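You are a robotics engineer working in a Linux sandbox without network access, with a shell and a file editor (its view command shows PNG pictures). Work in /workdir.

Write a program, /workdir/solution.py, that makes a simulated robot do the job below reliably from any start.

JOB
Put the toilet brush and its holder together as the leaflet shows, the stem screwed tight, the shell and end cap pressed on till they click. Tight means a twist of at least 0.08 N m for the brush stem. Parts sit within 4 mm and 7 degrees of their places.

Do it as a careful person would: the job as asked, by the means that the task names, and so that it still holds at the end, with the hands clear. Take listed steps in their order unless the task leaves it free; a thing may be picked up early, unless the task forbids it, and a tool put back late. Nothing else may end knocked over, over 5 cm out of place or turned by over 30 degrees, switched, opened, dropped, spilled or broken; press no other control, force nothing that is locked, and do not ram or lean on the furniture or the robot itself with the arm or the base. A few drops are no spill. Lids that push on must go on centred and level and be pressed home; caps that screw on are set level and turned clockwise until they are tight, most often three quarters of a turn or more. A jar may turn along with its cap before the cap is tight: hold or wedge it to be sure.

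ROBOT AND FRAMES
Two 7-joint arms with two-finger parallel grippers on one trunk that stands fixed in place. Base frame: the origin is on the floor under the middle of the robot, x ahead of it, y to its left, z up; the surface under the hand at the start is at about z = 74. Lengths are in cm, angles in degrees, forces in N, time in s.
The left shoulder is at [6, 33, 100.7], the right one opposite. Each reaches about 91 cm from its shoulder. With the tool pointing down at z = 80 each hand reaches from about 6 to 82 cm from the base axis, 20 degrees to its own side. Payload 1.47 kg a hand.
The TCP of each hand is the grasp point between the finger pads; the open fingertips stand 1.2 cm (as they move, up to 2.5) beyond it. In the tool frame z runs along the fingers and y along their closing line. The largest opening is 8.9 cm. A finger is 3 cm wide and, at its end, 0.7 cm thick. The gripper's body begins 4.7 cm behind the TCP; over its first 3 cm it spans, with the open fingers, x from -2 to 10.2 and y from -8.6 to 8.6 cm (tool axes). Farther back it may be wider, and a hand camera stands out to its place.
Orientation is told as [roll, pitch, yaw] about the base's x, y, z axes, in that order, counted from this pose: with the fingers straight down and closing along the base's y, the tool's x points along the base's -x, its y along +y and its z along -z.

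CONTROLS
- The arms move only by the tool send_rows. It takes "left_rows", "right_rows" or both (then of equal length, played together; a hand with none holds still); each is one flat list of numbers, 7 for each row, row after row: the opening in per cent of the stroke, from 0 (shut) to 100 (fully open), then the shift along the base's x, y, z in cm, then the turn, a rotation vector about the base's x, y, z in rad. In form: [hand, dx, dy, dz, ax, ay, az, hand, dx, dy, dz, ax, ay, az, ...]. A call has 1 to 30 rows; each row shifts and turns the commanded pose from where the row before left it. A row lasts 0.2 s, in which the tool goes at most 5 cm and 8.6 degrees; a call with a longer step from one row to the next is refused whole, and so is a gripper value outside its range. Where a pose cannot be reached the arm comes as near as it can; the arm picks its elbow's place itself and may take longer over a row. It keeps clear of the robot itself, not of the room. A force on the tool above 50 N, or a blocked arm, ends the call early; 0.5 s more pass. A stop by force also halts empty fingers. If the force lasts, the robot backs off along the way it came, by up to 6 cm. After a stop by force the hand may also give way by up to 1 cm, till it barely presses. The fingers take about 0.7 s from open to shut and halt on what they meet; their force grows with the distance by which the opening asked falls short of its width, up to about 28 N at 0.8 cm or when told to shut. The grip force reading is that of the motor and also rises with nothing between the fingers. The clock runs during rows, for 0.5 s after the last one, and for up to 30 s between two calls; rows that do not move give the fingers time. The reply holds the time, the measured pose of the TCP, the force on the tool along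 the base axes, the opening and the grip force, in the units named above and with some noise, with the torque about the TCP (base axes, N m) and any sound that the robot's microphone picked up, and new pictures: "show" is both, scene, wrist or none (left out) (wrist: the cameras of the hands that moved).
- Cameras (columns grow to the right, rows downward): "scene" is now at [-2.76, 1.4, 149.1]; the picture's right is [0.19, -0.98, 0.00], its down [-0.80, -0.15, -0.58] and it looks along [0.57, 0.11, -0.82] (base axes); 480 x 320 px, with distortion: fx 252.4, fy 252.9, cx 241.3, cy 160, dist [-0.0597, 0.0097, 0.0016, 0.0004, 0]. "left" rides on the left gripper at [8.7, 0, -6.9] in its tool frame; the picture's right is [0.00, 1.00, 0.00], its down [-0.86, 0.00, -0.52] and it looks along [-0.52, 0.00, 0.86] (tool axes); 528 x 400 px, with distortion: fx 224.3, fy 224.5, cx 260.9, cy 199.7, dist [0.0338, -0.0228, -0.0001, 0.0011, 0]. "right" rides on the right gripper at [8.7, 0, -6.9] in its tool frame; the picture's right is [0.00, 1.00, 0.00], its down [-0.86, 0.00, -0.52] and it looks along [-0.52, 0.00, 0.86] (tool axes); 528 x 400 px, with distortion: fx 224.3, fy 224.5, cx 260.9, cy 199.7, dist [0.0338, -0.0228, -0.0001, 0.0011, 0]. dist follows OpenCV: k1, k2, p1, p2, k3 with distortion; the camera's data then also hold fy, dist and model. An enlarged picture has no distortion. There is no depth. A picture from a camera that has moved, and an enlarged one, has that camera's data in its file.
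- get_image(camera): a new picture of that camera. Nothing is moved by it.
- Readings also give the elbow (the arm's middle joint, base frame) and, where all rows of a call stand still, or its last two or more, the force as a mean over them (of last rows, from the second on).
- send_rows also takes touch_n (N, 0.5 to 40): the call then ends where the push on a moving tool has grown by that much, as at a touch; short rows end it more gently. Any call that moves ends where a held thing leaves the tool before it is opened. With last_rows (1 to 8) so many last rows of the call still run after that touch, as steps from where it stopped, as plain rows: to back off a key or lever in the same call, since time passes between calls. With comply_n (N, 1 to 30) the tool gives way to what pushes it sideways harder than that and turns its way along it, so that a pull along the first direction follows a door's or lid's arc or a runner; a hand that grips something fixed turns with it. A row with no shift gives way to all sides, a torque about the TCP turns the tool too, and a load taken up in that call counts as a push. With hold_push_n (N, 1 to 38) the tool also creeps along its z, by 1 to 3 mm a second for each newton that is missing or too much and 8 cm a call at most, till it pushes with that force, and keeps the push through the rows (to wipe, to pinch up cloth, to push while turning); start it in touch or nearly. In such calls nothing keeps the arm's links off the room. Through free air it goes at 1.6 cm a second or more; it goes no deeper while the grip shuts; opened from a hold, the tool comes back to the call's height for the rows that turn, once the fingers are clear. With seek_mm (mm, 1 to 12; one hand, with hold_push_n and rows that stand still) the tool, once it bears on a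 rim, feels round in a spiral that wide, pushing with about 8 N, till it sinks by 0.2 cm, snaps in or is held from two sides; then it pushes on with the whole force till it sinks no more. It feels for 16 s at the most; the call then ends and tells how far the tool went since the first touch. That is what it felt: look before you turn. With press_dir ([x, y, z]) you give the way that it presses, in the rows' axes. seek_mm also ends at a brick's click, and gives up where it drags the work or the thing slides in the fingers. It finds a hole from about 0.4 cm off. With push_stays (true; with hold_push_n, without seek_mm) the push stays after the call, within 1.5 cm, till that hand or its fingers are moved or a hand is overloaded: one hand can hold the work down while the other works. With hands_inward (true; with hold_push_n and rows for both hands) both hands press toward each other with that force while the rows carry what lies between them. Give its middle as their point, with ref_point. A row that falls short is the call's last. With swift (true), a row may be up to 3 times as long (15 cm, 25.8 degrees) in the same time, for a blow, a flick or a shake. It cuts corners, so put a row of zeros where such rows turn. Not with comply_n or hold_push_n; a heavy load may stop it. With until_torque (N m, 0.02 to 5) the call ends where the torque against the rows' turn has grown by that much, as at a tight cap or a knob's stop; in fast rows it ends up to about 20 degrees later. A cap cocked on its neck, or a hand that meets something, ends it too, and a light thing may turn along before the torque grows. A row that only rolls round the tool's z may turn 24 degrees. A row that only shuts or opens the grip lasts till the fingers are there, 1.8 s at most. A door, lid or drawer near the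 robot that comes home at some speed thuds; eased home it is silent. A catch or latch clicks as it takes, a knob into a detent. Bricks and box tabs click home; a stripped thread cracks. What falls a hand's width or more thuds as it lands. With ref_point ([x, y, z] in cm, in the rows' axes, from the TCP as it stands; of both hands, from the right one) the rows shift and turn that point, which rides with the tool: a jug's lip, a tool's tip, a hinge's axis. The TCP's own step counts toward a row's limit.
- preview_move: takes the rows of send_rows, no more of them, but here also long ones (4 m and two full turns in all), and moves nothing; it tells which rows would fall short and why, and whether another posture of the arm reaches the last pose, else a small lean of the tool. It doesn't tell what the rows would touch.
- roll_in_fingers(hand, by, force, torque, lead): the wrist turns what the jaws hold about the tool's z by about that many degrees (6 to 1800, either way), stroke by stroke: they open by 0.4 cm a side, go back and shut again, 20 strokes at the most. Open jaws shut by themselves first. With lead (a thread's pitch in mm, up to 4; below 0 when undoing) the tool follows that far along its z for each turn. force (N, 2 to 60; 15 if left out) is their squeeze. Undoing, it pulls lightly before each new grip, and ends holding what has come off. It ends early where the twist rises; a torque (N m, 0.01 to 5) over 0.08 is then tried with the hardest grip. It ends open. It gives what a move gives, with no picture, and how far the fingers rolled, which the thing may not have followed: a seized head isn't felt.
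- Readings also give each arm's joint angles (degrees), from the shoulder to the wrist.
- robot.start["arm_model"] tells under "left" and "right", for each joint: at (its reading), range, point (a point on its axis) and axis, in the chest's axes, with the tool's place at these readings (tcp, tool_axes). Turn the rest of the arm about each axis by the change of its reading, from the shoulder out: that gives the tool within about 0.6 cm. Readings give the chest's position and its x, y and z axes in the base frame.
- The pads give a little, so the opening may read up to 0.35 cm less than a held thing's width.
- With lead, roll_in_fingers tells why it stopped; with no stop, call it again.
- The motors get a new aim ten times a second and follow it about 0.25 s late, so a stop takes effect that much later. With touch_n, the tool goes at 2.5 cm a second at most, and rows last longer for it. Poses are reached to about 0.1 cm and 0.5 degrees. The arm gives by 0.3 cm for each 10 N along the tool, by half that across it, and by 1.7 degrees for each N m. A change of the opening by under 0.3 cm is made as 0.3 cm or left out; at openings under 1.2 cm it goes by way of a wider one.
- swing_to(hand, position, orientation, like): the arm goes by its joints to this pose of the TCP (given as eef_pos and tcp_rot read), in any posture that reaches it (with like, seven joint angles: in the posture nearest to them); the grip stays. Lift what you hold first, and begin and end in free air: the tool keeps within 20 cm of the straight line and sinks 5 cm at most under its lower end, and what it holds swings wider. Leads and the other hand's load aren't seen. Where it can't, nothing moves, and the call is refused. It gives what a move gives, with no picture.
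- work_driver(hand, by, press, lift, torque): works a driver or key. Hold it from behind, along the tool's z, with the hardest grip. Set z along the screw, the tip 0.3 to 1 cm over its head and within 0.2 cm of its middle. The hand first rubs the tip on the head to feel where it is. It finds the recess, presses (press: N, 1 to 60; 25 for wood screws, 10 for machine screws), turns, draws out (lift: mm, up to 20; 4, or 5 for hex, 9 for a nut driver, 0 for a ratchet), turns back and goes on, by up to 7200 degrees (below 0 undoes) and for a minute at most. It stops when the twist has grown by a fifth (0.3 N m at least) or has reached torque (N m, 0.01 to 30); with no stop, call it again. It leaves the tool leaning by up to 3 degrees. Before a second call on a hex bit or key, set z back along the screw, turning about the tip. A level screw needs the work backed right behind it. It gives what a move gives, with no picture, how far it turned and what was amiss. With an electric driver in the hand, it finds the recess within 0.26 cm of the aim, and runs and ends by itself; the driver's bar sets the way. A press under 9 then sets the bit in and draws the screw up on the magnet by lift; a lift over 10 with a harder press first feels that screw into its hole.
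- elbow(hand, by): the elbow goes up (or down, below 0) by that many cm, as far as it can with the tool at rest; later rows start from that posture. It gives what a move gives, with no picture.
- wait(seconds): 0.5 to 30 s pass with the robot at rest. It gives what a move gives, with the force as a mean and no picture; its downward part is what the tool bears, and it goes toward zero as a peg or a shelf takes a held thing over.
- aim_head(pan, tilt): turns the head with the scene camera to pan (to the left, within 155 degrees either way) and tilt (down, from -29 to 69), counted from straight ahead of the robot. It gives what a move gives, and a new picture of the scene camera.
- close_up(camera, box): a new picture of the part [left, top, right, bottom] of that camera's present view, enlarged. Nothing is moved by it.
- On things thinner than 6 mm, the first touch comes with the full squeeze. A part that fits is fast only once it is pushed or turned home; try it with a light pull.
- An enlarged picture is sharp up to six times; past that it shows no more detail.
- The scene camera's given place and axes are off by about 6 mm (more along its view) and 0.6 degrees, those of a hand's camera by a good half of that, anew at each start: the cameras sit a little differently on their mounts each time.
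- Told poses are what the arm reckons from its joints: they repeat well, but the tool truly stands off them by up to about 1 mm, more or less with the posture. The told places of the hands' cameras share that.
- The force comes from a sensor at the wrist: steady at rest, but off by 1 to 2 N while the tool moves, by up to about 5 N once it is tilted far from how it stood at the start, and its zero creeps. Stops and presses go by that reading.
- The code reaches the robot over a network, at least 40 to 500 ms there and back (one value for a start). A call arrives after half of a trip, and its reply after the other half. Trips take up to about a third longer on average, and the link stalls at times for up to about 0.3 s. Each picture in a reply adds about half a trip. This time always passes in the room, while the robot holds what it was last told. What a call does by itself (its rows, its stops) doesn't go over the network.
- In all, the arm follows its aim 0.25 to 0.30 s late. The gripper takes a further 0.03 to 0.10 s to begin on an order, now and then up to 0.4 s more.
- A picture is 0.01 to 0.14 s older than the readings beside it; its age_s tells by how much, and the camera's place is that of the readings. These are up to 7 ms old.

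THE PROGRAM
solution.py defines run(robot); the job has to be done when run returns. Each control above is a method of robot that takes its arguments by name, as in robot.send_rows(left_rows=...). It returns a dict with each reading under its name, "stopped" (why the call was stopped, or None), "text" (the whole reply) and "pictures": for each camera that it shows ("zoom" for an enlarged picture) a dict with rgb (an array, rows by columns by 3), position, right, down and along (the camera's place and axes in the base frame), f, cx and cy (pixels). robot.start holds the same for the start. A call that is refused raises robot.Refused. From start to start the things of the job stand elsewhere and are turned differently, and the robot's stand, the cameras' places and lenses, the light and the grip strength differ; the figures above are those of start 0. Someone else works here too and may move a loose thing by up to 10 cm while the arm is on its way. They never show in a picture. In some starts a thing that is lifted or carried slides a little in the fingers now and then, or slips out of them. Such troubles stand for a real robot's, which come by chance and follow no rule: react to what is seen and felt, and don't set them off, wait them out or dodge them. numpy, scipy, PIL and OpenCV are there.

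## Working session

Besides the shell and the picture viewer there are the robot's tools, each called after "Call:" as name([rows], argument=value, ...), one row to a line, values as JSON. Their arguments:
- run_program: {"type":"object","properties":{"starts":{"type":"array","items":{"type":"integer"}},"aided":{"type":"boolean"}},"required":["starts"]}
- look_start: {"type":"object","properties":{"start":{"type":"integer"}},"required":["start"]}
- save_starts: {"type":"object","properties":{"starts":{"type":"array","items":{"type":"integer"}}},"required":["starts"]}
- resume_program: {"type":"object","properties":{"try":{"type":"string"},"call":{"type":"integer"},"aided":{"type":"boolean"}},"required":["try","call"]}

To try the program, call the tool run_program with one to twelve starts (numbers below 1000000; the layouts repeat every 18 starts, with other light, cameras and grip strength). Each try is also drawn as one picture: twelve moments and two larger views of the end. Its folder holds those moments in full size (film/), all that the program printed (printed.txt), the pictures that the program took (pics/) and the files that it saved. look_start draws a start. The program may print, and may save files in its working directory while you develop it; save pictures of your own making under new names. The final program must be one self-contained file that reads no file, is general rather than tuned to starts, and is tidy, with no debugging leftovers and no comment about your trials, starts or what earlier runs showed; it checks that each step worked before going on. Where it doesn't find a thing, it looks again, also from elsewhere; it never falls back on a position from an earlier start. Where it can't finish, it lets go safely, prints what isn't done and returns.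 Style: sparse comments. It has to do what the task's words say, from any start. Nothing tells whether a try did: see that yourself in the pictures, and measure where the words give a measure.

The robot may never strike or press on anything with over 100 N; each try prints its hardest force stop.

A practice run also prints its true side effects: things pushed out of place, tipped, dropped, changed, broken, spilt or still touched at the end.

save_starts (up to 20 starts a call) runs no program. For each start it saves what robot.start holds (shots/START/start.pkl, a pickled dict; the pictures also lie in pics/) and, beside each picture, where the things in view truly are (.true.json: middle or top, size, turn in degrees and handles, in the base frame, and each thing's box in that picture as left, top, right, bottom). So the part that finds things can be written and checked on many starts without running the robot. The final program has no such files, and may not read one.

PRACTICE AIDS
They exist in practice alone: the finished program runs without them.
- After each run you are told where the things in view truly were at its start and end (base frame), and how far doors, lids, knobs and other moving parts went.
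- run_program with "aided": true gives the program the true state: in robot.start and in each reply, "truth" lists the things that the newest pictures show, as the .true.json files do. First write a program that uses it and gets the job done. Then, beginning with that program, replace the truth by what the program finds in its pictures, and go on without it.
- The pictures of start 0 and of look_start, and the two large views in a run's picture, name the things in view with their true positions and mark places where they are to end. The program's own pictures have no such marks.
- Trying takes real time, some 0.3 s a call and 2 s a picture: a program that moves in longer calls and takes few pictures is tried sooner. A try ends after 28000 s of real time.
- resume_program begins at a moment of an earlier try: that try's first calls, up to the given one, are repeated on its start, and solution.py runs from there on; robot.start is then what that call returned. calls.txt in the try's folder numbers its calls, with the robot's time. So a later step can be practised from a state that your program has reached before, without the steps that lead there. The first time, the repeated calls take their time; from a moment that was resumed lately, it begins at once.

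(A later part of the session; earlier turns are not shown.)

View /tmp/a.png

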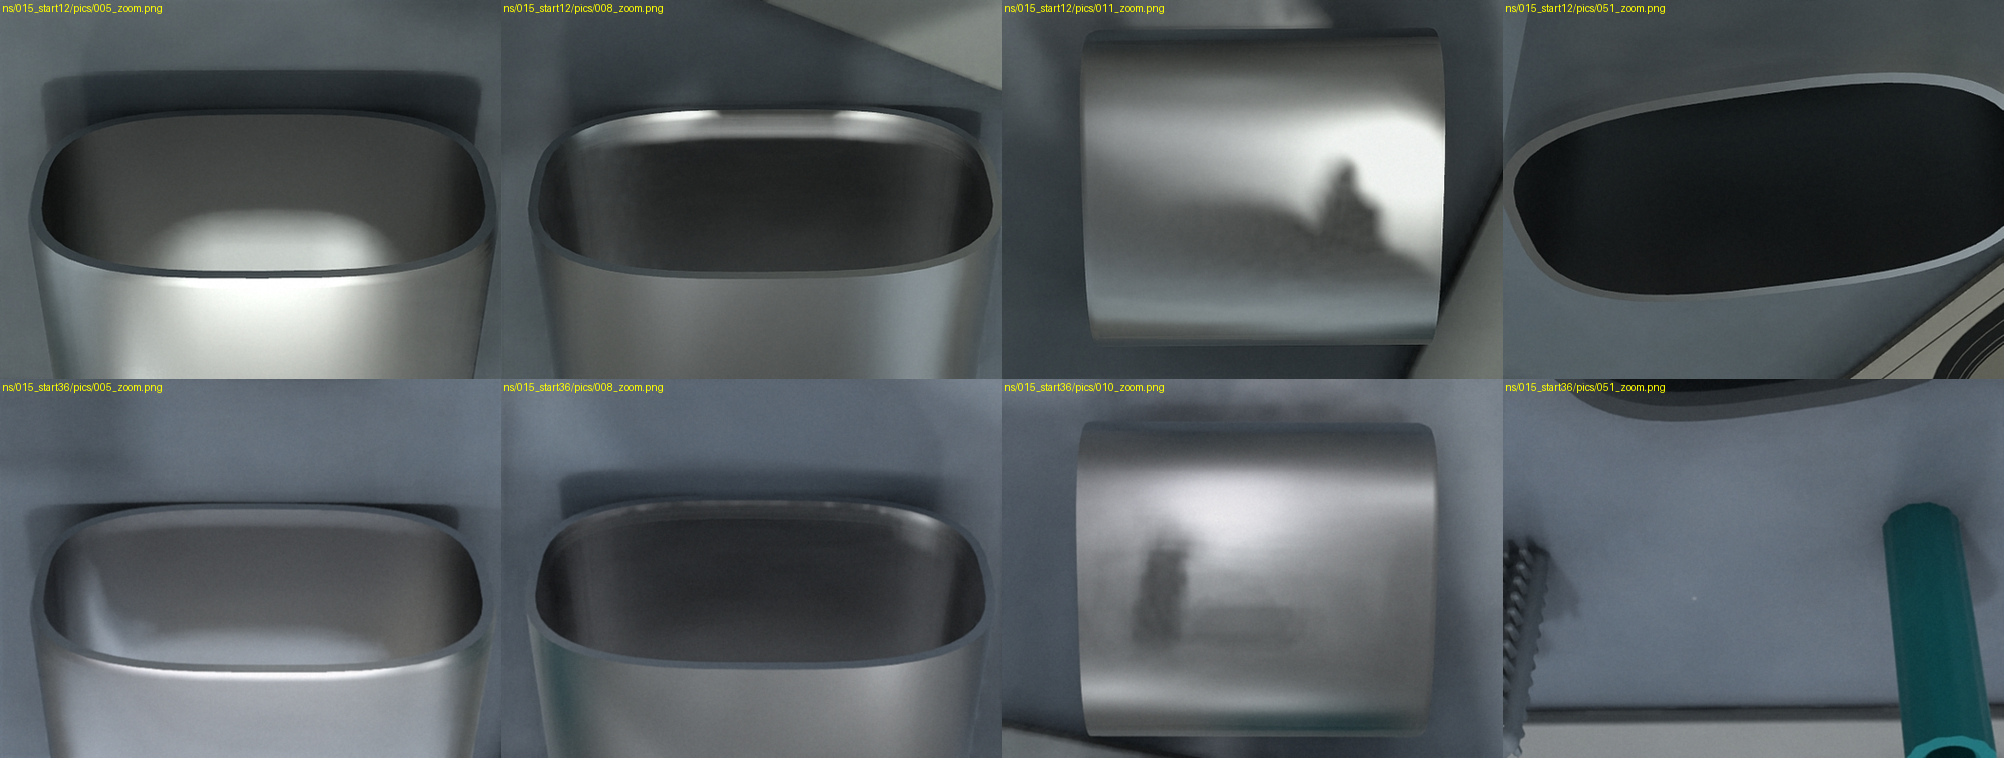

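```bash
cd /workdir; ls; ls dev runs; cat dev/base0.py dev/kin0.py dev/rig1.py dev/aid.py; cat mk.sh last.sh mont.py lay.py dev/tail.py
```

```text
dev
last.sh
lay.py
mk.sh
mont.py
pics
runs
shots
solution.py
start0
dev:
aid.py
armmodel.py
base0.py
kin0.py
rig1.py
tail.py
x1.py
x2.py
x3.py
x4.py
x5.py
x6.py
x7.py
x8.py
x9.py

runs:
001_start0
004_start0
005_start0
006_start0
007_start0
008_start0
009_start0
010_start0
011_start0
012_start0
012_start12
013_start18
014_start18
015_start12
015_start36
import pickle
import cv2
import numpy as np
from scipy.spatial.transform import Rotation as Rot
np.set_printoptions(precision=2, suppress=True, linewidth=160)
DOWN = np.diag([-1., 1., -1.])
X, Y, Z = np.eye(3)
def pose(R=np.eye(3), p=(0, 0, 0)):
    T = np.eye(4); T[:3, :3] = R; T[:3, 3] = p
    return T
def turn(axis, deg): return Rot.from_rotvec(np.asarray(axis, float) * np.radians(deg)).as_matrix()
def unit(v): return np.asarray(v, float) / np.linalg.norm(v)
inv = np.linalg.inv
MOUNT = pose(np.array([[0, 1, 0], [-.8549, 0, -.5188], [-.5188, 0, .8549]]).T, [8.7, 0, -6.9])
def campose(p): return pose(np.array([p['right'], p['down'], p['along']]).T, p['position'])
def project(p, P, T=None):
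    T = campose(p) if T is None else T
    c = (np.atleast_2d(P) - T[:3, 3]) @ T[:3, :3]
    x, y = c[:, 0] / c[:, 2], c[:, 1] / c[:, 2]
    if 'dist' in p:
        k1, k2, p1, p2, k3 = p['dist']; r = x * x + y * y; k = 1 + r * (k1 + r * (k2 + r * k3))
        x, y = x * k + 2 * p1 * x * y + p2 * (r + 2 * x * x), y * k + p1 * (r + 2 * y * y) + 2 * p2 * x * y
    return np.c_[x * p['f'] + p['cx'], y * p.get('fy', p['f']) + p['cy']]
def lookpose(target, dist, az, el, upright=False):
    a = turn(Z, az) @ turn(Y, el) @ X
    r = turn(Z, az) @ Y * (-1 if upright else 1)
    return pose(np.array([r, np.cross(a, r), a]).T, np.array(target) - dist * a) @ inv(MOUNT)
class Rig:
    def __init__(s, robot):
        s.robot = robot; s.r = dict(robot.start); s.log = []; s.n = 0
        s.lens = {k: {a: b for a, b in v.items() if a != 'rgb'} for k, v in robot.start['pictures'].items()}
        for c in ('scene', 'left', 'right'):
            if c not in s.lens: s.lens[c] = s.call('get_image', camera=c)['pictures'][c]
        s.open = {h: (100 if s.r[h + '_opening'] > 8.7 else 0) for h in ('left', 'right')}
        s.truth = {t['name']: t for t in robot.start.get('truth', [])}
    def call(s, name, **kw):
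        r = getattr(s.robot, name)(**kw); s.n += 1
        s.r.update(r)
        if not hasattr(s, 'truth'): s.truth = {}
        s.truth.update({t['name']: t for t in r.get('truth', [])})
        if 'scene' in r.get('pictures', {}): s.lens['scene'] = r['pictures']['scene']
        s.log.append((s.n, name, kw, {k: v for k, v in r.items() if k != 'pictures'}))
        pickle.dump(s.log, open('log.pkl', 'wb'))
        return r
    def note(s, r, h):
        keys = ('time_s', 'left_', 'right_', 'chest', 'head pan', 'left joints allow', 'right joints allow')
        print(s.n, 't', r.get('time_s'), h, r.get(h + '_eef_pos'), r.get(h + '_tcp_rot'), 'F', r.get(h + '_ft_force'), r.get(h + '_wrist_torque'), 'op', r.get(h + '_opening'), r.get(h + '_grip_force'),
              ' | '.join(l for l in r['text'].split('\n') if not l.startswith(keys)))
    def tool(s, h): return pose(Rot.from_euler('xyz', s.r[h + '_tcp_rot'], degrees=True).as_matrix() @ DOWN, s.r[h + '_eef_pos'])
    def line(s, h, T, step=4., deg=8., **kw):
        A = s.tool(h); d = T[:3, 3] - A[:3, 3]; w = Rot.from_matrix(T[:3, :3] @ A[:3, :3].T).as_rotvec()
        n = max(1, int(np.ceil(max(np.linalg.norm(d) / step, np.degrees(np.linalg.norm(w)) / deg))))
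        row = [s.open[h], *(d / n), *(w / n)]
        while n > 0:
            r = s.call('send_rows', **{h + '_rows': [float(v) for v in row] * min(n, 30)}, **kw); n -= 30
            s.note(r, h)
            if r['stopped']: break
        return r
    def shift(s, h, d, **kw):
        T = s.tool(h); T[:3, 3] += d
        return s.line(h, T, **kw)
    def grip(s, h, cm, **kw):
        s.open[h] = float(np.clip(cm / 8.9 * 100, 0, 100))
        r = s.call('send_rows', **{h + '_rows': [s.open[h], 0, 0, 0, 0, 0, 0] * 2}, **kw); s.note(r, h)
        return r
    def swing(s, h, T, like=None):
        kw = {} if like is None else {'like': [float(v) for v in like]}
        r = s.call('swing_to', hand=h, position=T[:3, 3].tolist(), orientation=Rot.from_matrix(T[:3, :3] @ DOWN).as_euler('xyz', degrees=True).tolist(), **kw)
        s.note(r, h); print('   q', r[h + '_joint angles'])
        return r
    def zoom(s, cam, P, rad):
        L = s.lens[cam]; T = campose(L) if cam == 'scene' else s.tool(cam) @ MOUNT
        u = project(L, P, T)[0]; z = (np.array(P) - T[:3, 3]) @ T[:3, 2]
        W, H = (480, 320) if cam == 'scene' else (528, 400)
        hh = np.clip(rad * L['f'] / z, H / 12, H / 2 - 1); ww = hh * W / H
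        if not (0 < u[0] < W and 0 < u[1] < H): return None
        u = np.clip(u, [ww, hh], [W - ww, H - hh])
        r = s.call('close_up', camera=cam, box=[float(v) for v in (u[0] - ww, u[1] - hh, u[0] + ww, u[1] + hh)])
        print(s.n, 'zoom', cam, P)
        return r
class Chain:
    """Kinematics of one arm, for many postures at once."""

    def __init__(self, start, side):
        model = start['arm_model'][side]
        chest = pose(np.array(start['chest axes']).T, start['chest position'])
        self.zero = np.radians(model['at'])
        self.low, self.high = np.radians(model['range']).T
        self.points = np.array(model['point']) @ chest[:3, :3].T + chest[:3, 3]
        self.axes = np.array([unit(a) for a in model['axis']]) @ chest[:3, :3].T
        self.tool = chest @ pose(Rot.from_matrix(np.array(model['tool_axes']).T).as_matrix(), model['tcp'])
        self.cross = np.array([np.cross(a, -np.eye(3)) for a in self.axes])
        self.sign = np.sign(self.axes[0, 2])

    def forward(self, q):
        """Tool poses, joint points and joint axes for postures q (n by 7)."""
        n = len(q)
        R, p = np.tile(np.eye(3), (n, 1, 1)), np.zeros((n, 3))
        points, axes = np.zeros((n, 7, 3)), np.zeros((n, 7, 3))
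        for j, K in enumerate(self.cross):
            points[:, j], axes[:, j] = R @ self.points[j] + p, R @ self.axes[j]
            a = (q[:, j] - self.zero[j])[:, None, None]
            R = R @ (np.eye(3) + np.sin(a) * K + (1 - np.cos(a)) * (K @ K))
            p = points[:, j] - R @ self.points[j]
        T = np.tile(np.eye(4), (n, 1, 1))
        T[:, :3, :3], T[:, :3, 3] = R, p
        return T @ self.tool, points, axes

    def solve(self, goals, q, steps=40, relax=True):
        """Postures near q that reach the goals, and which of them do."""
        q = q.copy()
        for i in range(steps + 1):
            T, points, axes = self.forward(q)
            spin = Rot.from_matrix(goals[:, :3, :3] @ T[:, :3, :3].transpose(0, 2, 1)).as_rotvec()
            error = np.c_[(goals[:, :3, 3] - T[:, :3, 3]) / 30, spin]
            if i == steps:
                return q, np.linalg.norm(error, axis=1) < 0.004
            J = np.concatenate([np.cross(axes, T[:, None, :3, 3] - points) / 30, axes], 2)
            pinv = J @ np.linalg.inv(J.transpose(0, 2, 1) @ J + 0.001 * np.eye(6))
            pull = np.zeros_like(q)
            if relax and i < steps - 4:
                pull = -q * [0, 0, .25, 0, .05, 0, 0] + 0.6 * (np.clip(q, self.low + .6, self.high - .6) - q)
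            step = pull + (pinv @ (error - (pull[:, None] @ J)[:, 0])[..., None])[..., 0]
            step /= np.maximum(1, np.abs(step).max(1, keepdims=True) / 0.4)
            q = np.clip(q + step, self.low + .05, self.high - .05)

    def postures(self, goals):
        """For each goal several postures, each with a cost that is infinite where it falls short."""
        goals = np.array(goals)
        wrists = [(r, b, s) for r, b in ((0, 70), (70, 80), (-70, 80)) for s in (-120, 0, 120)]
        q = np.radians([[0, 0, 0, 90, *w] for w in wrists]) * np.ones((len(goals), 1, 1))
        reach = goals[:, :3, 3] - 22 * goals[:, :3, 2] - self.points[0]
        q[:, :, 0] = self.sign * np.arctan2(reach[:, 1], reach[:, 0])[:, None]
        q, reached = self.solve(np.repeat(goals, len(wrists), 0), q.reshape(-1, 7))
        room = np.minimum(q - self.low, self.high - q)
        cost = q ** 2 @ [.03, 0, .5, 0, .1, 0, .02] + 8 * (np.maximum(0, .45 - room) ** 2).sum(1)
        return q.reshape(len(goals), -1, 7), np.where(reached, cost, np.inf).reshape(len(goals), -1)
def tipz(w): return np.sqrt(5.5 ** 2 - (w / 2 - .9) ** 2) - 2.99
def frame(z, x, p=(0, 0, 0)): return pose(np.array([x, np.cross(z, x), z]).T, p)
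def up(T, h): return pose(T[:3, :3], T[:3, 3] + h * Z)
def back(T, d): return T @ pose(p=[0, 0, -d])
class Rig1(Rig):
    def __init__(s, robot):
        super().__init__(robot)
        st = dict(robot.start)
        if 'arm_model' not in st: print('no arm model'); st['arm_model'] = ARM_MODEL
        s.chain = {h: Chain(st, h) for h in ('left', 'right')}
    def best(s, h, Ts):
        q, c = s.chain[h].postures(Ts)
        i, j = np.unravel_index(c.argmin(), c.shape)
        return Ts[i], np.degrees(q[i, j]), c[i, j]
    def goto(s, h, *Ts):
        T, q, c = s.best(h, Ts)
        print('   plan', q.round(1), round(c, 2))
        s.swing(h, T, q)
        return T
    def see(s, *names):
        s.call('get_image', camera='scene')
        for n in names: print('   TRUE', s.truth.get(n))
def tr(g, n):
    g.see(n); t = g.truth[n]
    return np.array(t['centre']), t['yaw'], t['foot_top_z']
def tops(p, yaws): return [pose(turn(Z, y) @ DOWN, p) for y in yaws]
def fine(g, h, T, **kw):
    g.line(h, T); return g.line(h, T, **kw)
def pick(g, h, n, tip, w, yaws=None, op=None, z0=104):
    c, yaw, ft = tr(g, n)
    g.grip(h, op or min(8.9, w + 2.5))
    T = g.goto(h, *tops([c[0], c[1], z0], yaws or (yaw, yaw + 180)))
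    T[2, 3] = ft[1] - tip + tipz(w)
    fine(g, h, up(T, tip + 1)); g.line(h, T, touch_n=5)
    g.grip(h, 0, show='wrist')
    return T
def side(g, h, o, n, rad):
    c, yaw, ft = tr(g, n)
    g.zoom(o, c, rad); g.zoom('scene', c, rad)
def still(g, h, n=3, **kw):
    r = g.call('send_rows', **{h + '_rows': [g.open[h], 0, 0, 0, 0, 0, 0] * n}, **kw); g.note(r, h)
def over(g, h, n, xy, yaw=None):
    c, y, ft = tr(g, n); T = g.tool(h)
    if yaw is not None: T[:3, :3] = turn(Z, (yaw - y + 90) % 180 - 90) @ T[:3, :3]
    T[:2, 3] += xy[:2] - c[:2]
    fine(g, h, T, show='wrist')
    return ft
def rows(g, h, d, n=1, pause=0, **kw):
    r = g.call('send_rows', **{h + '_rows': [g.open[h], *d] * n + [g.open[h], 0, 0, 0, 0, 0, 0] * pause}, **kw); g.note(r, h)
def press(g, h, most=42):
    for i in range(14):
        F = np.array(g.r[h + '_ft_force'])
        if F[2] > most - 3: break
        r = g.call('send_rows', **{h + '_rows': [g.open[h], F[0] * .012, F[1] * .012, -min(.2, .03 * (most - F[2])), 0, 0, 0]}); g.note(r, h)
        if 'heard' in r or r['stopped']: break
cat dev/base0.py dev/kin0.py dev/rig1.py dev/aid.py "$@" dev/tail.py > solution.py
D=$(ls -d runs/* | tail -1); grep -v -e zoom -e '   plan' -e '   q ' $D/printed.txt | sed "s/'size': [^]]*], //; s/[{}',]//g" | cut -c1-${1:-300};  ls $D/pics/*.png | xargs -n1 basename | grep -v scene | tr '\n' ' ' | sed 's/.png//g'
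import sys
from PIL import Image, ImageDraw
def mont(out,files,cols=2,scale=1,label=True):
    ims=[Image.open(f).convert('RGB') for f in files]
    ims=[i.resize((int(i.width*scale),int(i.height*scale)),Image.LANCZOS) for i in ims]
    w=max(i.width for i in ims);h=max(i.height for i in ims)
    rows=(len(ims)+cols-1)//cols
    M=Image.new('RGB',(w*cols,h*rows))
    for k,i in enumerate(ims):
        if label: ImageDraw.Draw(i).text((2,2),files[k][-32:],fill=(255,255,0))
        M.paste(i,((k%cols)*w,(k//cols)*h))
    M.save(out)
if __name__=='__main__':
    mont(sys.argv[1],sys.argv[4:],int(sys.argv[2]),float(sys.argv[3]))
import json,glob,pickle,sys
N=['holder foot','holder shell','drip cup','brush head','splash guard','brush stem','handle grip','end cap','brush parts board','holder parts board','brush leaflet']
def truth(s):
    T={}
    for f in glob.glob(f'shots/{s}/pics/*.true.json'):
        for t in json.load(open(f))['things']: T[t['name']]=t
    return T
if __name__=='__main__':
  S=[int(a) for a in sys.argv[1:]]
  for n in N:
    print(n)
    for s in S:
        t=truth(s).get(n)
        print('  ',s,*( (t['centre'],t['size'],t['yaw'],t['tilt'],t['foot_top_z']) if t else '-'))
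  print({n for s in S for n in truth(s)}-set(N))
_run = run
def run(robot):
    try: _run(robot)
    except Exception:
        import traceback; print(traceback.format_exc())
    print(' ' * 2600)
```

```bash
cd /workdir; cat dev/x8.py; cat dev/x9.py; cat shots/0/pics/*scene*.true.json | head -150
```

```text
def run(robot):
    g = Rig1(robot); L, R = 'left', 'right'
    g.goto(R, pose(turn(Z, 90) @ DOWN, [40, -40, 112]))
    f, fy, _ = tr(g, 'holder foot')
    t = g.truth['holder shell']; c = np.array(t['centre'])
    w = turn(Z, t['yaw']) @ X * (1 if t['yaw'] == 97 else -1); d = np.cross(w, Z)
    phi = np.radians(40); z = d * np.cos(phi) - Z * np.sin(phi); n = d * np.sin(phi) + Z * np.cos(phi)
    def hook(th, gap=0, sgn=1):
        th = np.radians(th)
        Q = c + d * 5.25 - Z * 2.9 + d * (-10.5 * np.cos(th) + 5.6 * np.sin(th)) + Z * (10.5 * np.sin(th) + 5.6 * np.cos(th))
        return frame(z, sgn * w, Q + n * (1.8 - gap) + z * (2.4 - tipz(3.6)))
    g.grip(L, 3.6)
    T = g.goto(L, *[up(back(hook(0, .7, s), 5), 12) for s in (1, -1)]); sg = np.sign(T[:3, 0] @ w)
    G = hook(0, .7, sg)
    g.line(L, back(G, 5)); g.line(L, G, touch_n=4)
    P = np.array([G[:3, 3]] + [hook(th, 0, sg)[:3, 3] for th in np.linspace(0, 33, 12)])
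    r = g.call('send_rows', left_rows=[float(v) for dp in np.diff(P, axis=0) for v in (g.open[L], *dp, 0, 0, 0)], show='wrist'); g.note(r, L); g.see('holder shell')
    g.grip(L, 0, show='wrist'); g.see('holder shell'); g.shift(L, [0, 0, 14], step=3); g.see('holder shell')
    T = g.goto(L, *tops([f[0], f[1], 100], (fy, fy + 180)))
    over(g, L, 'holder shell', f, fy)
    g.shift(L, [0, 0, -12]); ft = over(g, L, 'holder shell', f, fy)
    g.shift(L, [0, 0, -4], touch_n=6, step=.2); g.see('holder shell', 'holder foot')
    g.grip(L, 2.5); g.shift(L, [0, 0, 5]); g.grip(L, 6.8)
    T = g.tool(L); g.line(L, pose(turn(Z, 45) @ T[:3, :3], [f[0], f[1], 89]))
    g.shift(L, [0, 0, -3], touch_n=4, step=.2)
    press(g, L); g.see('holder shell')
    g.shift(L, [0, 0, 18])
    f, fy, _ = tr(g, 'holder foot')
    T = pick(g, L, 'drip cup', 1.1, 5.8)
    g.shift(L, [0, 0, 18])
    T = g.goto(L, *tops([f[0], f[1], 103], (fy, fy + 180)))
    g.shift(L, [0, 0, -6]); ft = over(g, L, 'drip cup', f, fy)
    g.shift(L, [0, 0, -11], touch_n=4, step=.4); g.see('drip cup')
    g.grip(L, 8.9); g.shift(L, [0, 0, 20])
    print('=== head')
    g.goto(L, lookpose([f[0], f[1], 94], 36, -83, 25))
    T = pick(g, R, 'brush head', 3.6, 1.6, op=5)
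    g.shift(R, [0, 0, 18])
    T = g.goto(R, *tops([f[0], f[1], 104], (fy, fy + 180)))
    g.shift(R, [0, 0, -2]); ft = over(g, R, 'brush head', f, fy); side(g, R, L, 'brush head', 8)
    g.shift(R, [0, 0, -13], touch_n=4, step=.45); g.see('brush head'); still(g, R, 3, hold_push_n=8); g.see('brush head')
    g.grip(R, 5); g.shift(R, [0, 0, 16]); g.see('brush head'); g.zoom(L, [f[0], f[1], 89], 4)
    g.goto(R, lookpose([f[0], f[1], 94], 34, 97, 25))
    print('=== guard')
    T = pick(g, L, 'splash guard', 1.1, 3.0)
    g.shift(L, [0, 0, 24])
    T = g.goto(L, *tops([f[0], f[1], 110], (fy, fy + 180))); side(g, L, R, 'splash guard', 5)
    g.shift(L, [0, 0, -14]); ft = over(g, L, 'splash guard', tr(g, 'brush head')[0], fy); side(g, L, R, 'splash guard', 6)
    g.shift(L, [0, 0, -8], touch_n=4, step=.3); g.see('splash guard', 'brush head')
    g.grip(L, 8.9); g.shift(L, [0, 0, 16]); side(g, L, R, 'splash guard', 6)
    g.goto(L, lookpose([f[0], f[1], 98], 40, -83, 20))
    print('=== stem')
    T = pick(g, R, 'brush stem', 2.5, 1.3, yaws=(90,))
    g.shift(R, [0, 0, 20])
    g.line(R, *tops([f[0], f[1], 111], (90,))); side(g, R, L, 'brush stem', 10)
    g.shift(R, [0, 0, -2]); ft = over(g, R, 'brush stem', tr(g, 'brush head')[0]); g.zoom(L, [f[0], f[1], 92], 4)
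    g.shift(R, [0, 0, -4], touch_n=3, step=.15); g.see('brush stem', 'brush head'); g.zoom(L, [f[0], f[1], 92], 4)
    for i in range(3):
        r = g.call('roll_in_fingers', hand=R, by=1800, lead=1, torque=.1); g.note(r, R); g.see('brush stem', 'brush head', 'holder foot'); g.zoom(L, [f[0], f[1], 92], 4)
        if r['stopped']: break
    g.grip(R, 5); g.shift(R, [0, 0, 8])
    print('=== grip')
    T = pick(g, R, 'handle grip', 2.5, 2.4, yaws=(90,), z0=114)
    g.shift(R, [0, 0, 36])
    g.line(R, *tops([f[0], f[1], 118], (90,))); ft = over(g, R, 'handle grip', tr(g, 'brush stem')[0]); side(g, R, L, 'handle grip', 7)
    g.shift(R, [0, 0, -14], touch_n=4, step=.48); g.see('handle grip'); still(g, R, 3, hold_push_n=8); g.see('handle grip', 'brush stem')
    g.grip(R, 5); g.shift(R, [0, 0, 8]); g.zoom(L, [f[0], f[1], 103], 6)
    print('=== cap')
    T = pick(g, R, 'end cap', 1.7, 2.5, yaws=(90,), z0=114)
    g.shift(R, [0, 0, 35])
    g.line(R, *tops([f[0], f[1], 111], (90,))); ft = over(g, R, 'end cap', tr(g, 'handle grip')[0]); side(g, R, L, 'end cap', 4)
    g.shift(R, [0, 0, -4], touch_n=4, step=.15); g.see('end cap')
    press(g, R); g.see('end cap')
    g.grip(R, 5); g.shift(R, [0, 0, 8]); g.zoom(L, [f[0], f[1], 105], 4); g.see('end cap', 'handle grip', 'brush stem')
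def run(robot):
    g = Rig1(robot); L, R = 'left', 'right'
    g.goto(R, pose(turn(Z, 90) @ DOWN, [40, -40, 112]))
    f, fy, _ = tr(g, 'holder foot')
    t = g.truth['holder shell']; c = np.array(t['centre'])
    w = turn(Z, t['yaw']) @ X; d = np.cross(w, Z)
    phi = np.radians(40); z = d * np.cos(phi) - Z * np.sin(phi); n = d * np.sin(phi) + Z * np.cos(phi)
    def hook(th, gap=0, sgn=1):
        th = np.radians(th)
        Q = c + d * 5.25 - Z * 2.9 + d * (-10.5 * np.cos(th) + 5.6 * np.sin(th)) + Z * (10.5 * np.sin(th) + 5.6 * np.cos(th))
        return frame(z, sgn * w, Q + n * (1.8 - gap) + z * (2.4 - tipz(3.6)))
    for sg in (1, -1):
        g.goto(L, lookpose(c - sg * d * 5.25, 26, t['yaw'] - 90 * sg, 50)); g.zoom(L, c - sg * d * 5.25, 4)
    g.goto(L, lookpose(c, 30, t['yaw'], 80), lookpose(c, 30, t['yaw'] + 180, 80)); g.zoom(L, c, 6)
    g.grip(L, 3.6)
    T = g.goto(L, *[up(back(hook(0, .7, s), 5), 12) for s in (1, -1)]); sg = np.sign(T[:3, 0] @ w)
    G = hook(0, .7, sg)
    g.line(L, back(G, 5)); g.line(L, G, touch_n=4)
    P = np.array([G[:3, 3]] + [hook(th, 0, sg)[:3, 3] for th in np.linspace(0, 33, 12)])
    r = g.call('send_rows', left_rows=[float(v) for dp in np.diff(P, axis=0) for v in (g.open[L], *dp, 0, 0, 0)], show='wrist'); g.note(r, L); g.see('holder shell')
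    g.grip(L, 0, show='wrist'); g.see('holder shell'); g.shift(L, [0, 0, 14], step=3); g.see('holder shell')
    T = g.goto(L, *tops([f[0], f[1], 100], (fy, fy + 180)))
    over(g, L, 'holder shell', f, fy)
    g.shift(L, [0, 0, -12]); ft = over(g, L, 'holder shell', f, fy)
    g.shift(L, [0, 0, -4], touch_n=6, step=.2); g.see('holder shell', 'holder foot')
    g.grip(L, 2.5); g.shift(L, [0, 0, 5]); g.grip(L, 6.8)
    T = g.tool(L); g.line(L, pose(turn(Z, 45) @ T[:3, :3], [f[0], f[1], 89]))
    g.shift(L, [0, 0, -3], touch_n=4, step=.2)
    for n in (15, 25, 32, 38):
        still(g, L, 4, hold_push_n=n)
    g.see('holder shell'); g.shift(L, [0, 0, 4]); g.shift(L, [0, 0, 14])
    g.goto(L, lookpose([f[0], f[1], 84], 24, fy + 80, 45)); g.zoom(L, [f[0], f[1], 85], 3.5)
{"time_s": 0.0, "things": [{"name": "holder foot", "centre": [49.0, 13.1, 74.9], "size": [12.8, 8.6, 1.8], "yaw": -173.0, "tilt": 0, "foot_top_z": [74.0, 75.8], "box": [224, 147, 248, 177]}, {"name": "drip cup", "centre": [44.3, 42.8, 79.6], "size": [10.0, 5.8, 9.7], "yaw": -140.0, "tilt": 0, "foot_top_z": [74.8, 84.5], "box": [137, 130, 163, 168]}, {"name": "brush head", "centre": [39.4, 2.3, 80.9], "size": [5.1, 2.0, 13.9], "yaw": 11.0, "tilt": 0, "foot_top_z": [74.0, 87.9], "box": [259, 167, 266, 196]}, {"name": "splash guard", "centre": [36.9, 26.4, 75.2], "size": [10.0, 5.8, 2.4], "yaw": -109.0, "tilt": 0, "foot_top_z": [74.0, 76.4], "box": [177, 173, 205, 194]}, {"name": "handle grip", "centre": [53.3, 3.2, 78.2], "size": [2.4, 2.3, 8.5], "yaw": 65.0, "tilt": 0, "foot_top_z": [74.0, 82.5], "box": [261, 140, 270, 160]}, {"name": "holder shell", "centre": [49.8, 28.6, 76.9], "size": [10.0, 5.8, 10.5], "yaw": 97.0, "tilt": 90, "foot_top_z": [74.0, 79.8], "box": [178, 132, 211, 165]}, {"name": "brush stem",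 "centre": [55.3, -20.9, 83.0], "size": [2.2, 2.2, 16.5], "yaw": -92.0, "tilt": 0, "foot_top_z": [74.8, 91.3], "box": [331, 131, 349, 161]}, {"name": "end cap", "centre": [60.0, 0.6, 75.0], "size": [2.5, 2.5, 2.0], "yaw": -93.0, "tilt": 0, "foot_top_z": [74.0, 76.0], "box": [271, 139, 278, 147]}, {"name": "cistern block box", "centre": [61.0, -33.5, 78.1], "size": [5.4, 3.6, 8.2], "yaw": -86.0, "tilt": 0, "foot_top_z": [74.0, 82.2], "box": [356, 139, 382, 161]}, {"name": "brush parts board", "centre": [45.4, -15.1, 75.6], "size": [20.0, 30.0, 3.3], "yaw": -92.0, "tilt": 0, "foot_top_z": [74.0, 77.3], "box": [279, 144, 344, 232]}, {"name": "cistern block box", "centre": [70.0, -33.0, 78.1], "size": [5.4, 3.6, 8.2], "yaw": -96.0, "tilt": 0, "foot_top_z": [74.0, 82.2], "box": [353, 120, 377, 142]}, {"name": "yellow display tray left inner wall", "centre": [65.5, -43.1, 74.1], "handles": [[65.5, -41.2, 74.1]], "moves": "turns", "axis": [1.0, 0.0, 0.0], "pivot": [65.5, -45.7, 74.1], "now": 0.0, "shut_open": [90.0, 0.0], "box": [379, 138, 398, 167]}, {"name": "yellow display tray left wall top", "centre": [65.5, -46.0, 74.1], "moves": "turns", "axis": [1.0, 0.0, 0.0], "pivot": [65.5, -46.3, 74.1], "now": 0.0, "shut_open": [90.0, 0.0], "box": [393, 140, 400, 167]}, {"name": "yellow display tray left front ear", "centre": [56.1, -48.9, 74.1], "handles": [[56.5, -46.3, 74.1]], "moves": "turns", "axis": [1.0, 0.0, 0.0], "pivot": [55.9, -52.0, 74.1], "now": 0.0, "shut_open": [90.0, 0.0], "box": [397, 168, 418, 182]}, {"name": "yellow display tray left outer wall", "centre": [65.5, -49.0, 74.1], "moves": "turns", "axis": [1.0, 0.0, 0.0], "pivot": [65.5, -51.6, 74.1], "now": 0.0, "shut_open": [90.0, 0.0], "box": [394, 139, 414, 170]}, {"name": "brush leaflet", "centre": [78.2, 14.3,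 87.3], "size": [42.0, 19.3, 26.5], "yaw": -92.0, "tilt": 0, "foot_top_z": [74.0, 100.5], "box": [207, 40, 311, 132]}]}
```

View /workdir/start0/pics/000_scene.png

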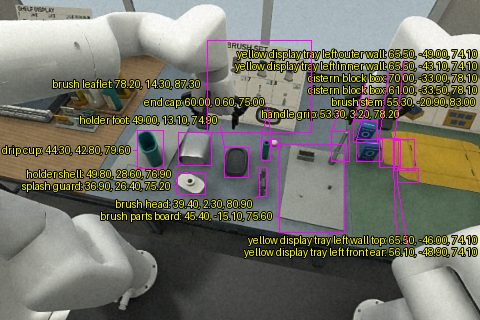

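```bash
cd /workdir; ls runs/005_start0/pics/*.png | xargs -n1 basename | tr '\n' ' '; python mont.py pics/m1.png 3 1 runs/005_start0/pics/0{04,05,06,07,08,09,10,11,12}_*.png
```

```text
000_left.png 000_right.png 000_scene.png 004_left.png 005_zoom.png 006_zoom.png 007_zoom.png 008_zoom.png 011_left.png 012_zoom.png 013_zoom.png 014_zoom.png 015_zoom.png 017_left.png 018_zoom.png 019_zoom.png 020_zoom.png 021_zoom.png 025_right.png 026_zoom.png 027_zoom.png 028_zoom.png 029_zoom.png 030_zoom.png 033_right.png 034_zoom.png 035_zoom.png 036_zoom.png 037_zoom.png 038_zoom.png 040_right.png 041_zoom.png 042_zoom.png 043_zoom.png 044_zoom.png 045_zoom.png 052_left.png 052_scene.png 053_left.png 054_left.png 055_scene.png 056_left.png 057_scene.png 058_left.png 059_scene.png 060_left.png 061_scene.png Traceback (most recent call last):
  File "/workdir/mont.py", line 14, in <module>
    mont(sys.argv[1],sys.argv[4:],int(sys.argv[2]),float(sys.argv[3]))
    ~~~~^^^^^^^^^^^^^^^^^^^^^^^^^^^^^^^^^^^^^^^^^^^^^^^^^^^^^^^^^^^^^^
  File "/workdir/mont.py", line 4, in mont
    ims=[Image.open(f).convert('RGB') for f in files]
         ~~~~~~~~~~^^^
    fp = builtins.open(filename, "rb")
FileNotFoundError: [Errno 2] No such file or directory: 'runs/005_start0/pics/009_*.png'
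```

```bash
cd /workdir; P=runs/005_start0/pics; python mont.py pics/m1.png 3 1 $P/0{04,05,06,07,08,11,12,13,14}_*.png; python mont.py pics/m2.png 3 1 $P/0{15,17,18,19,20,21,25,26,27}_*.png;  python mont.py pics/m3.png 3 1 $P/0{28,29,30,33,34,35,36,37,38}_*.png; python mont.py pics/m4.png 3 1 $P/0{40,41,42,43,44,45}_*.png $P/000_*.png
```

```text
(no output)
```

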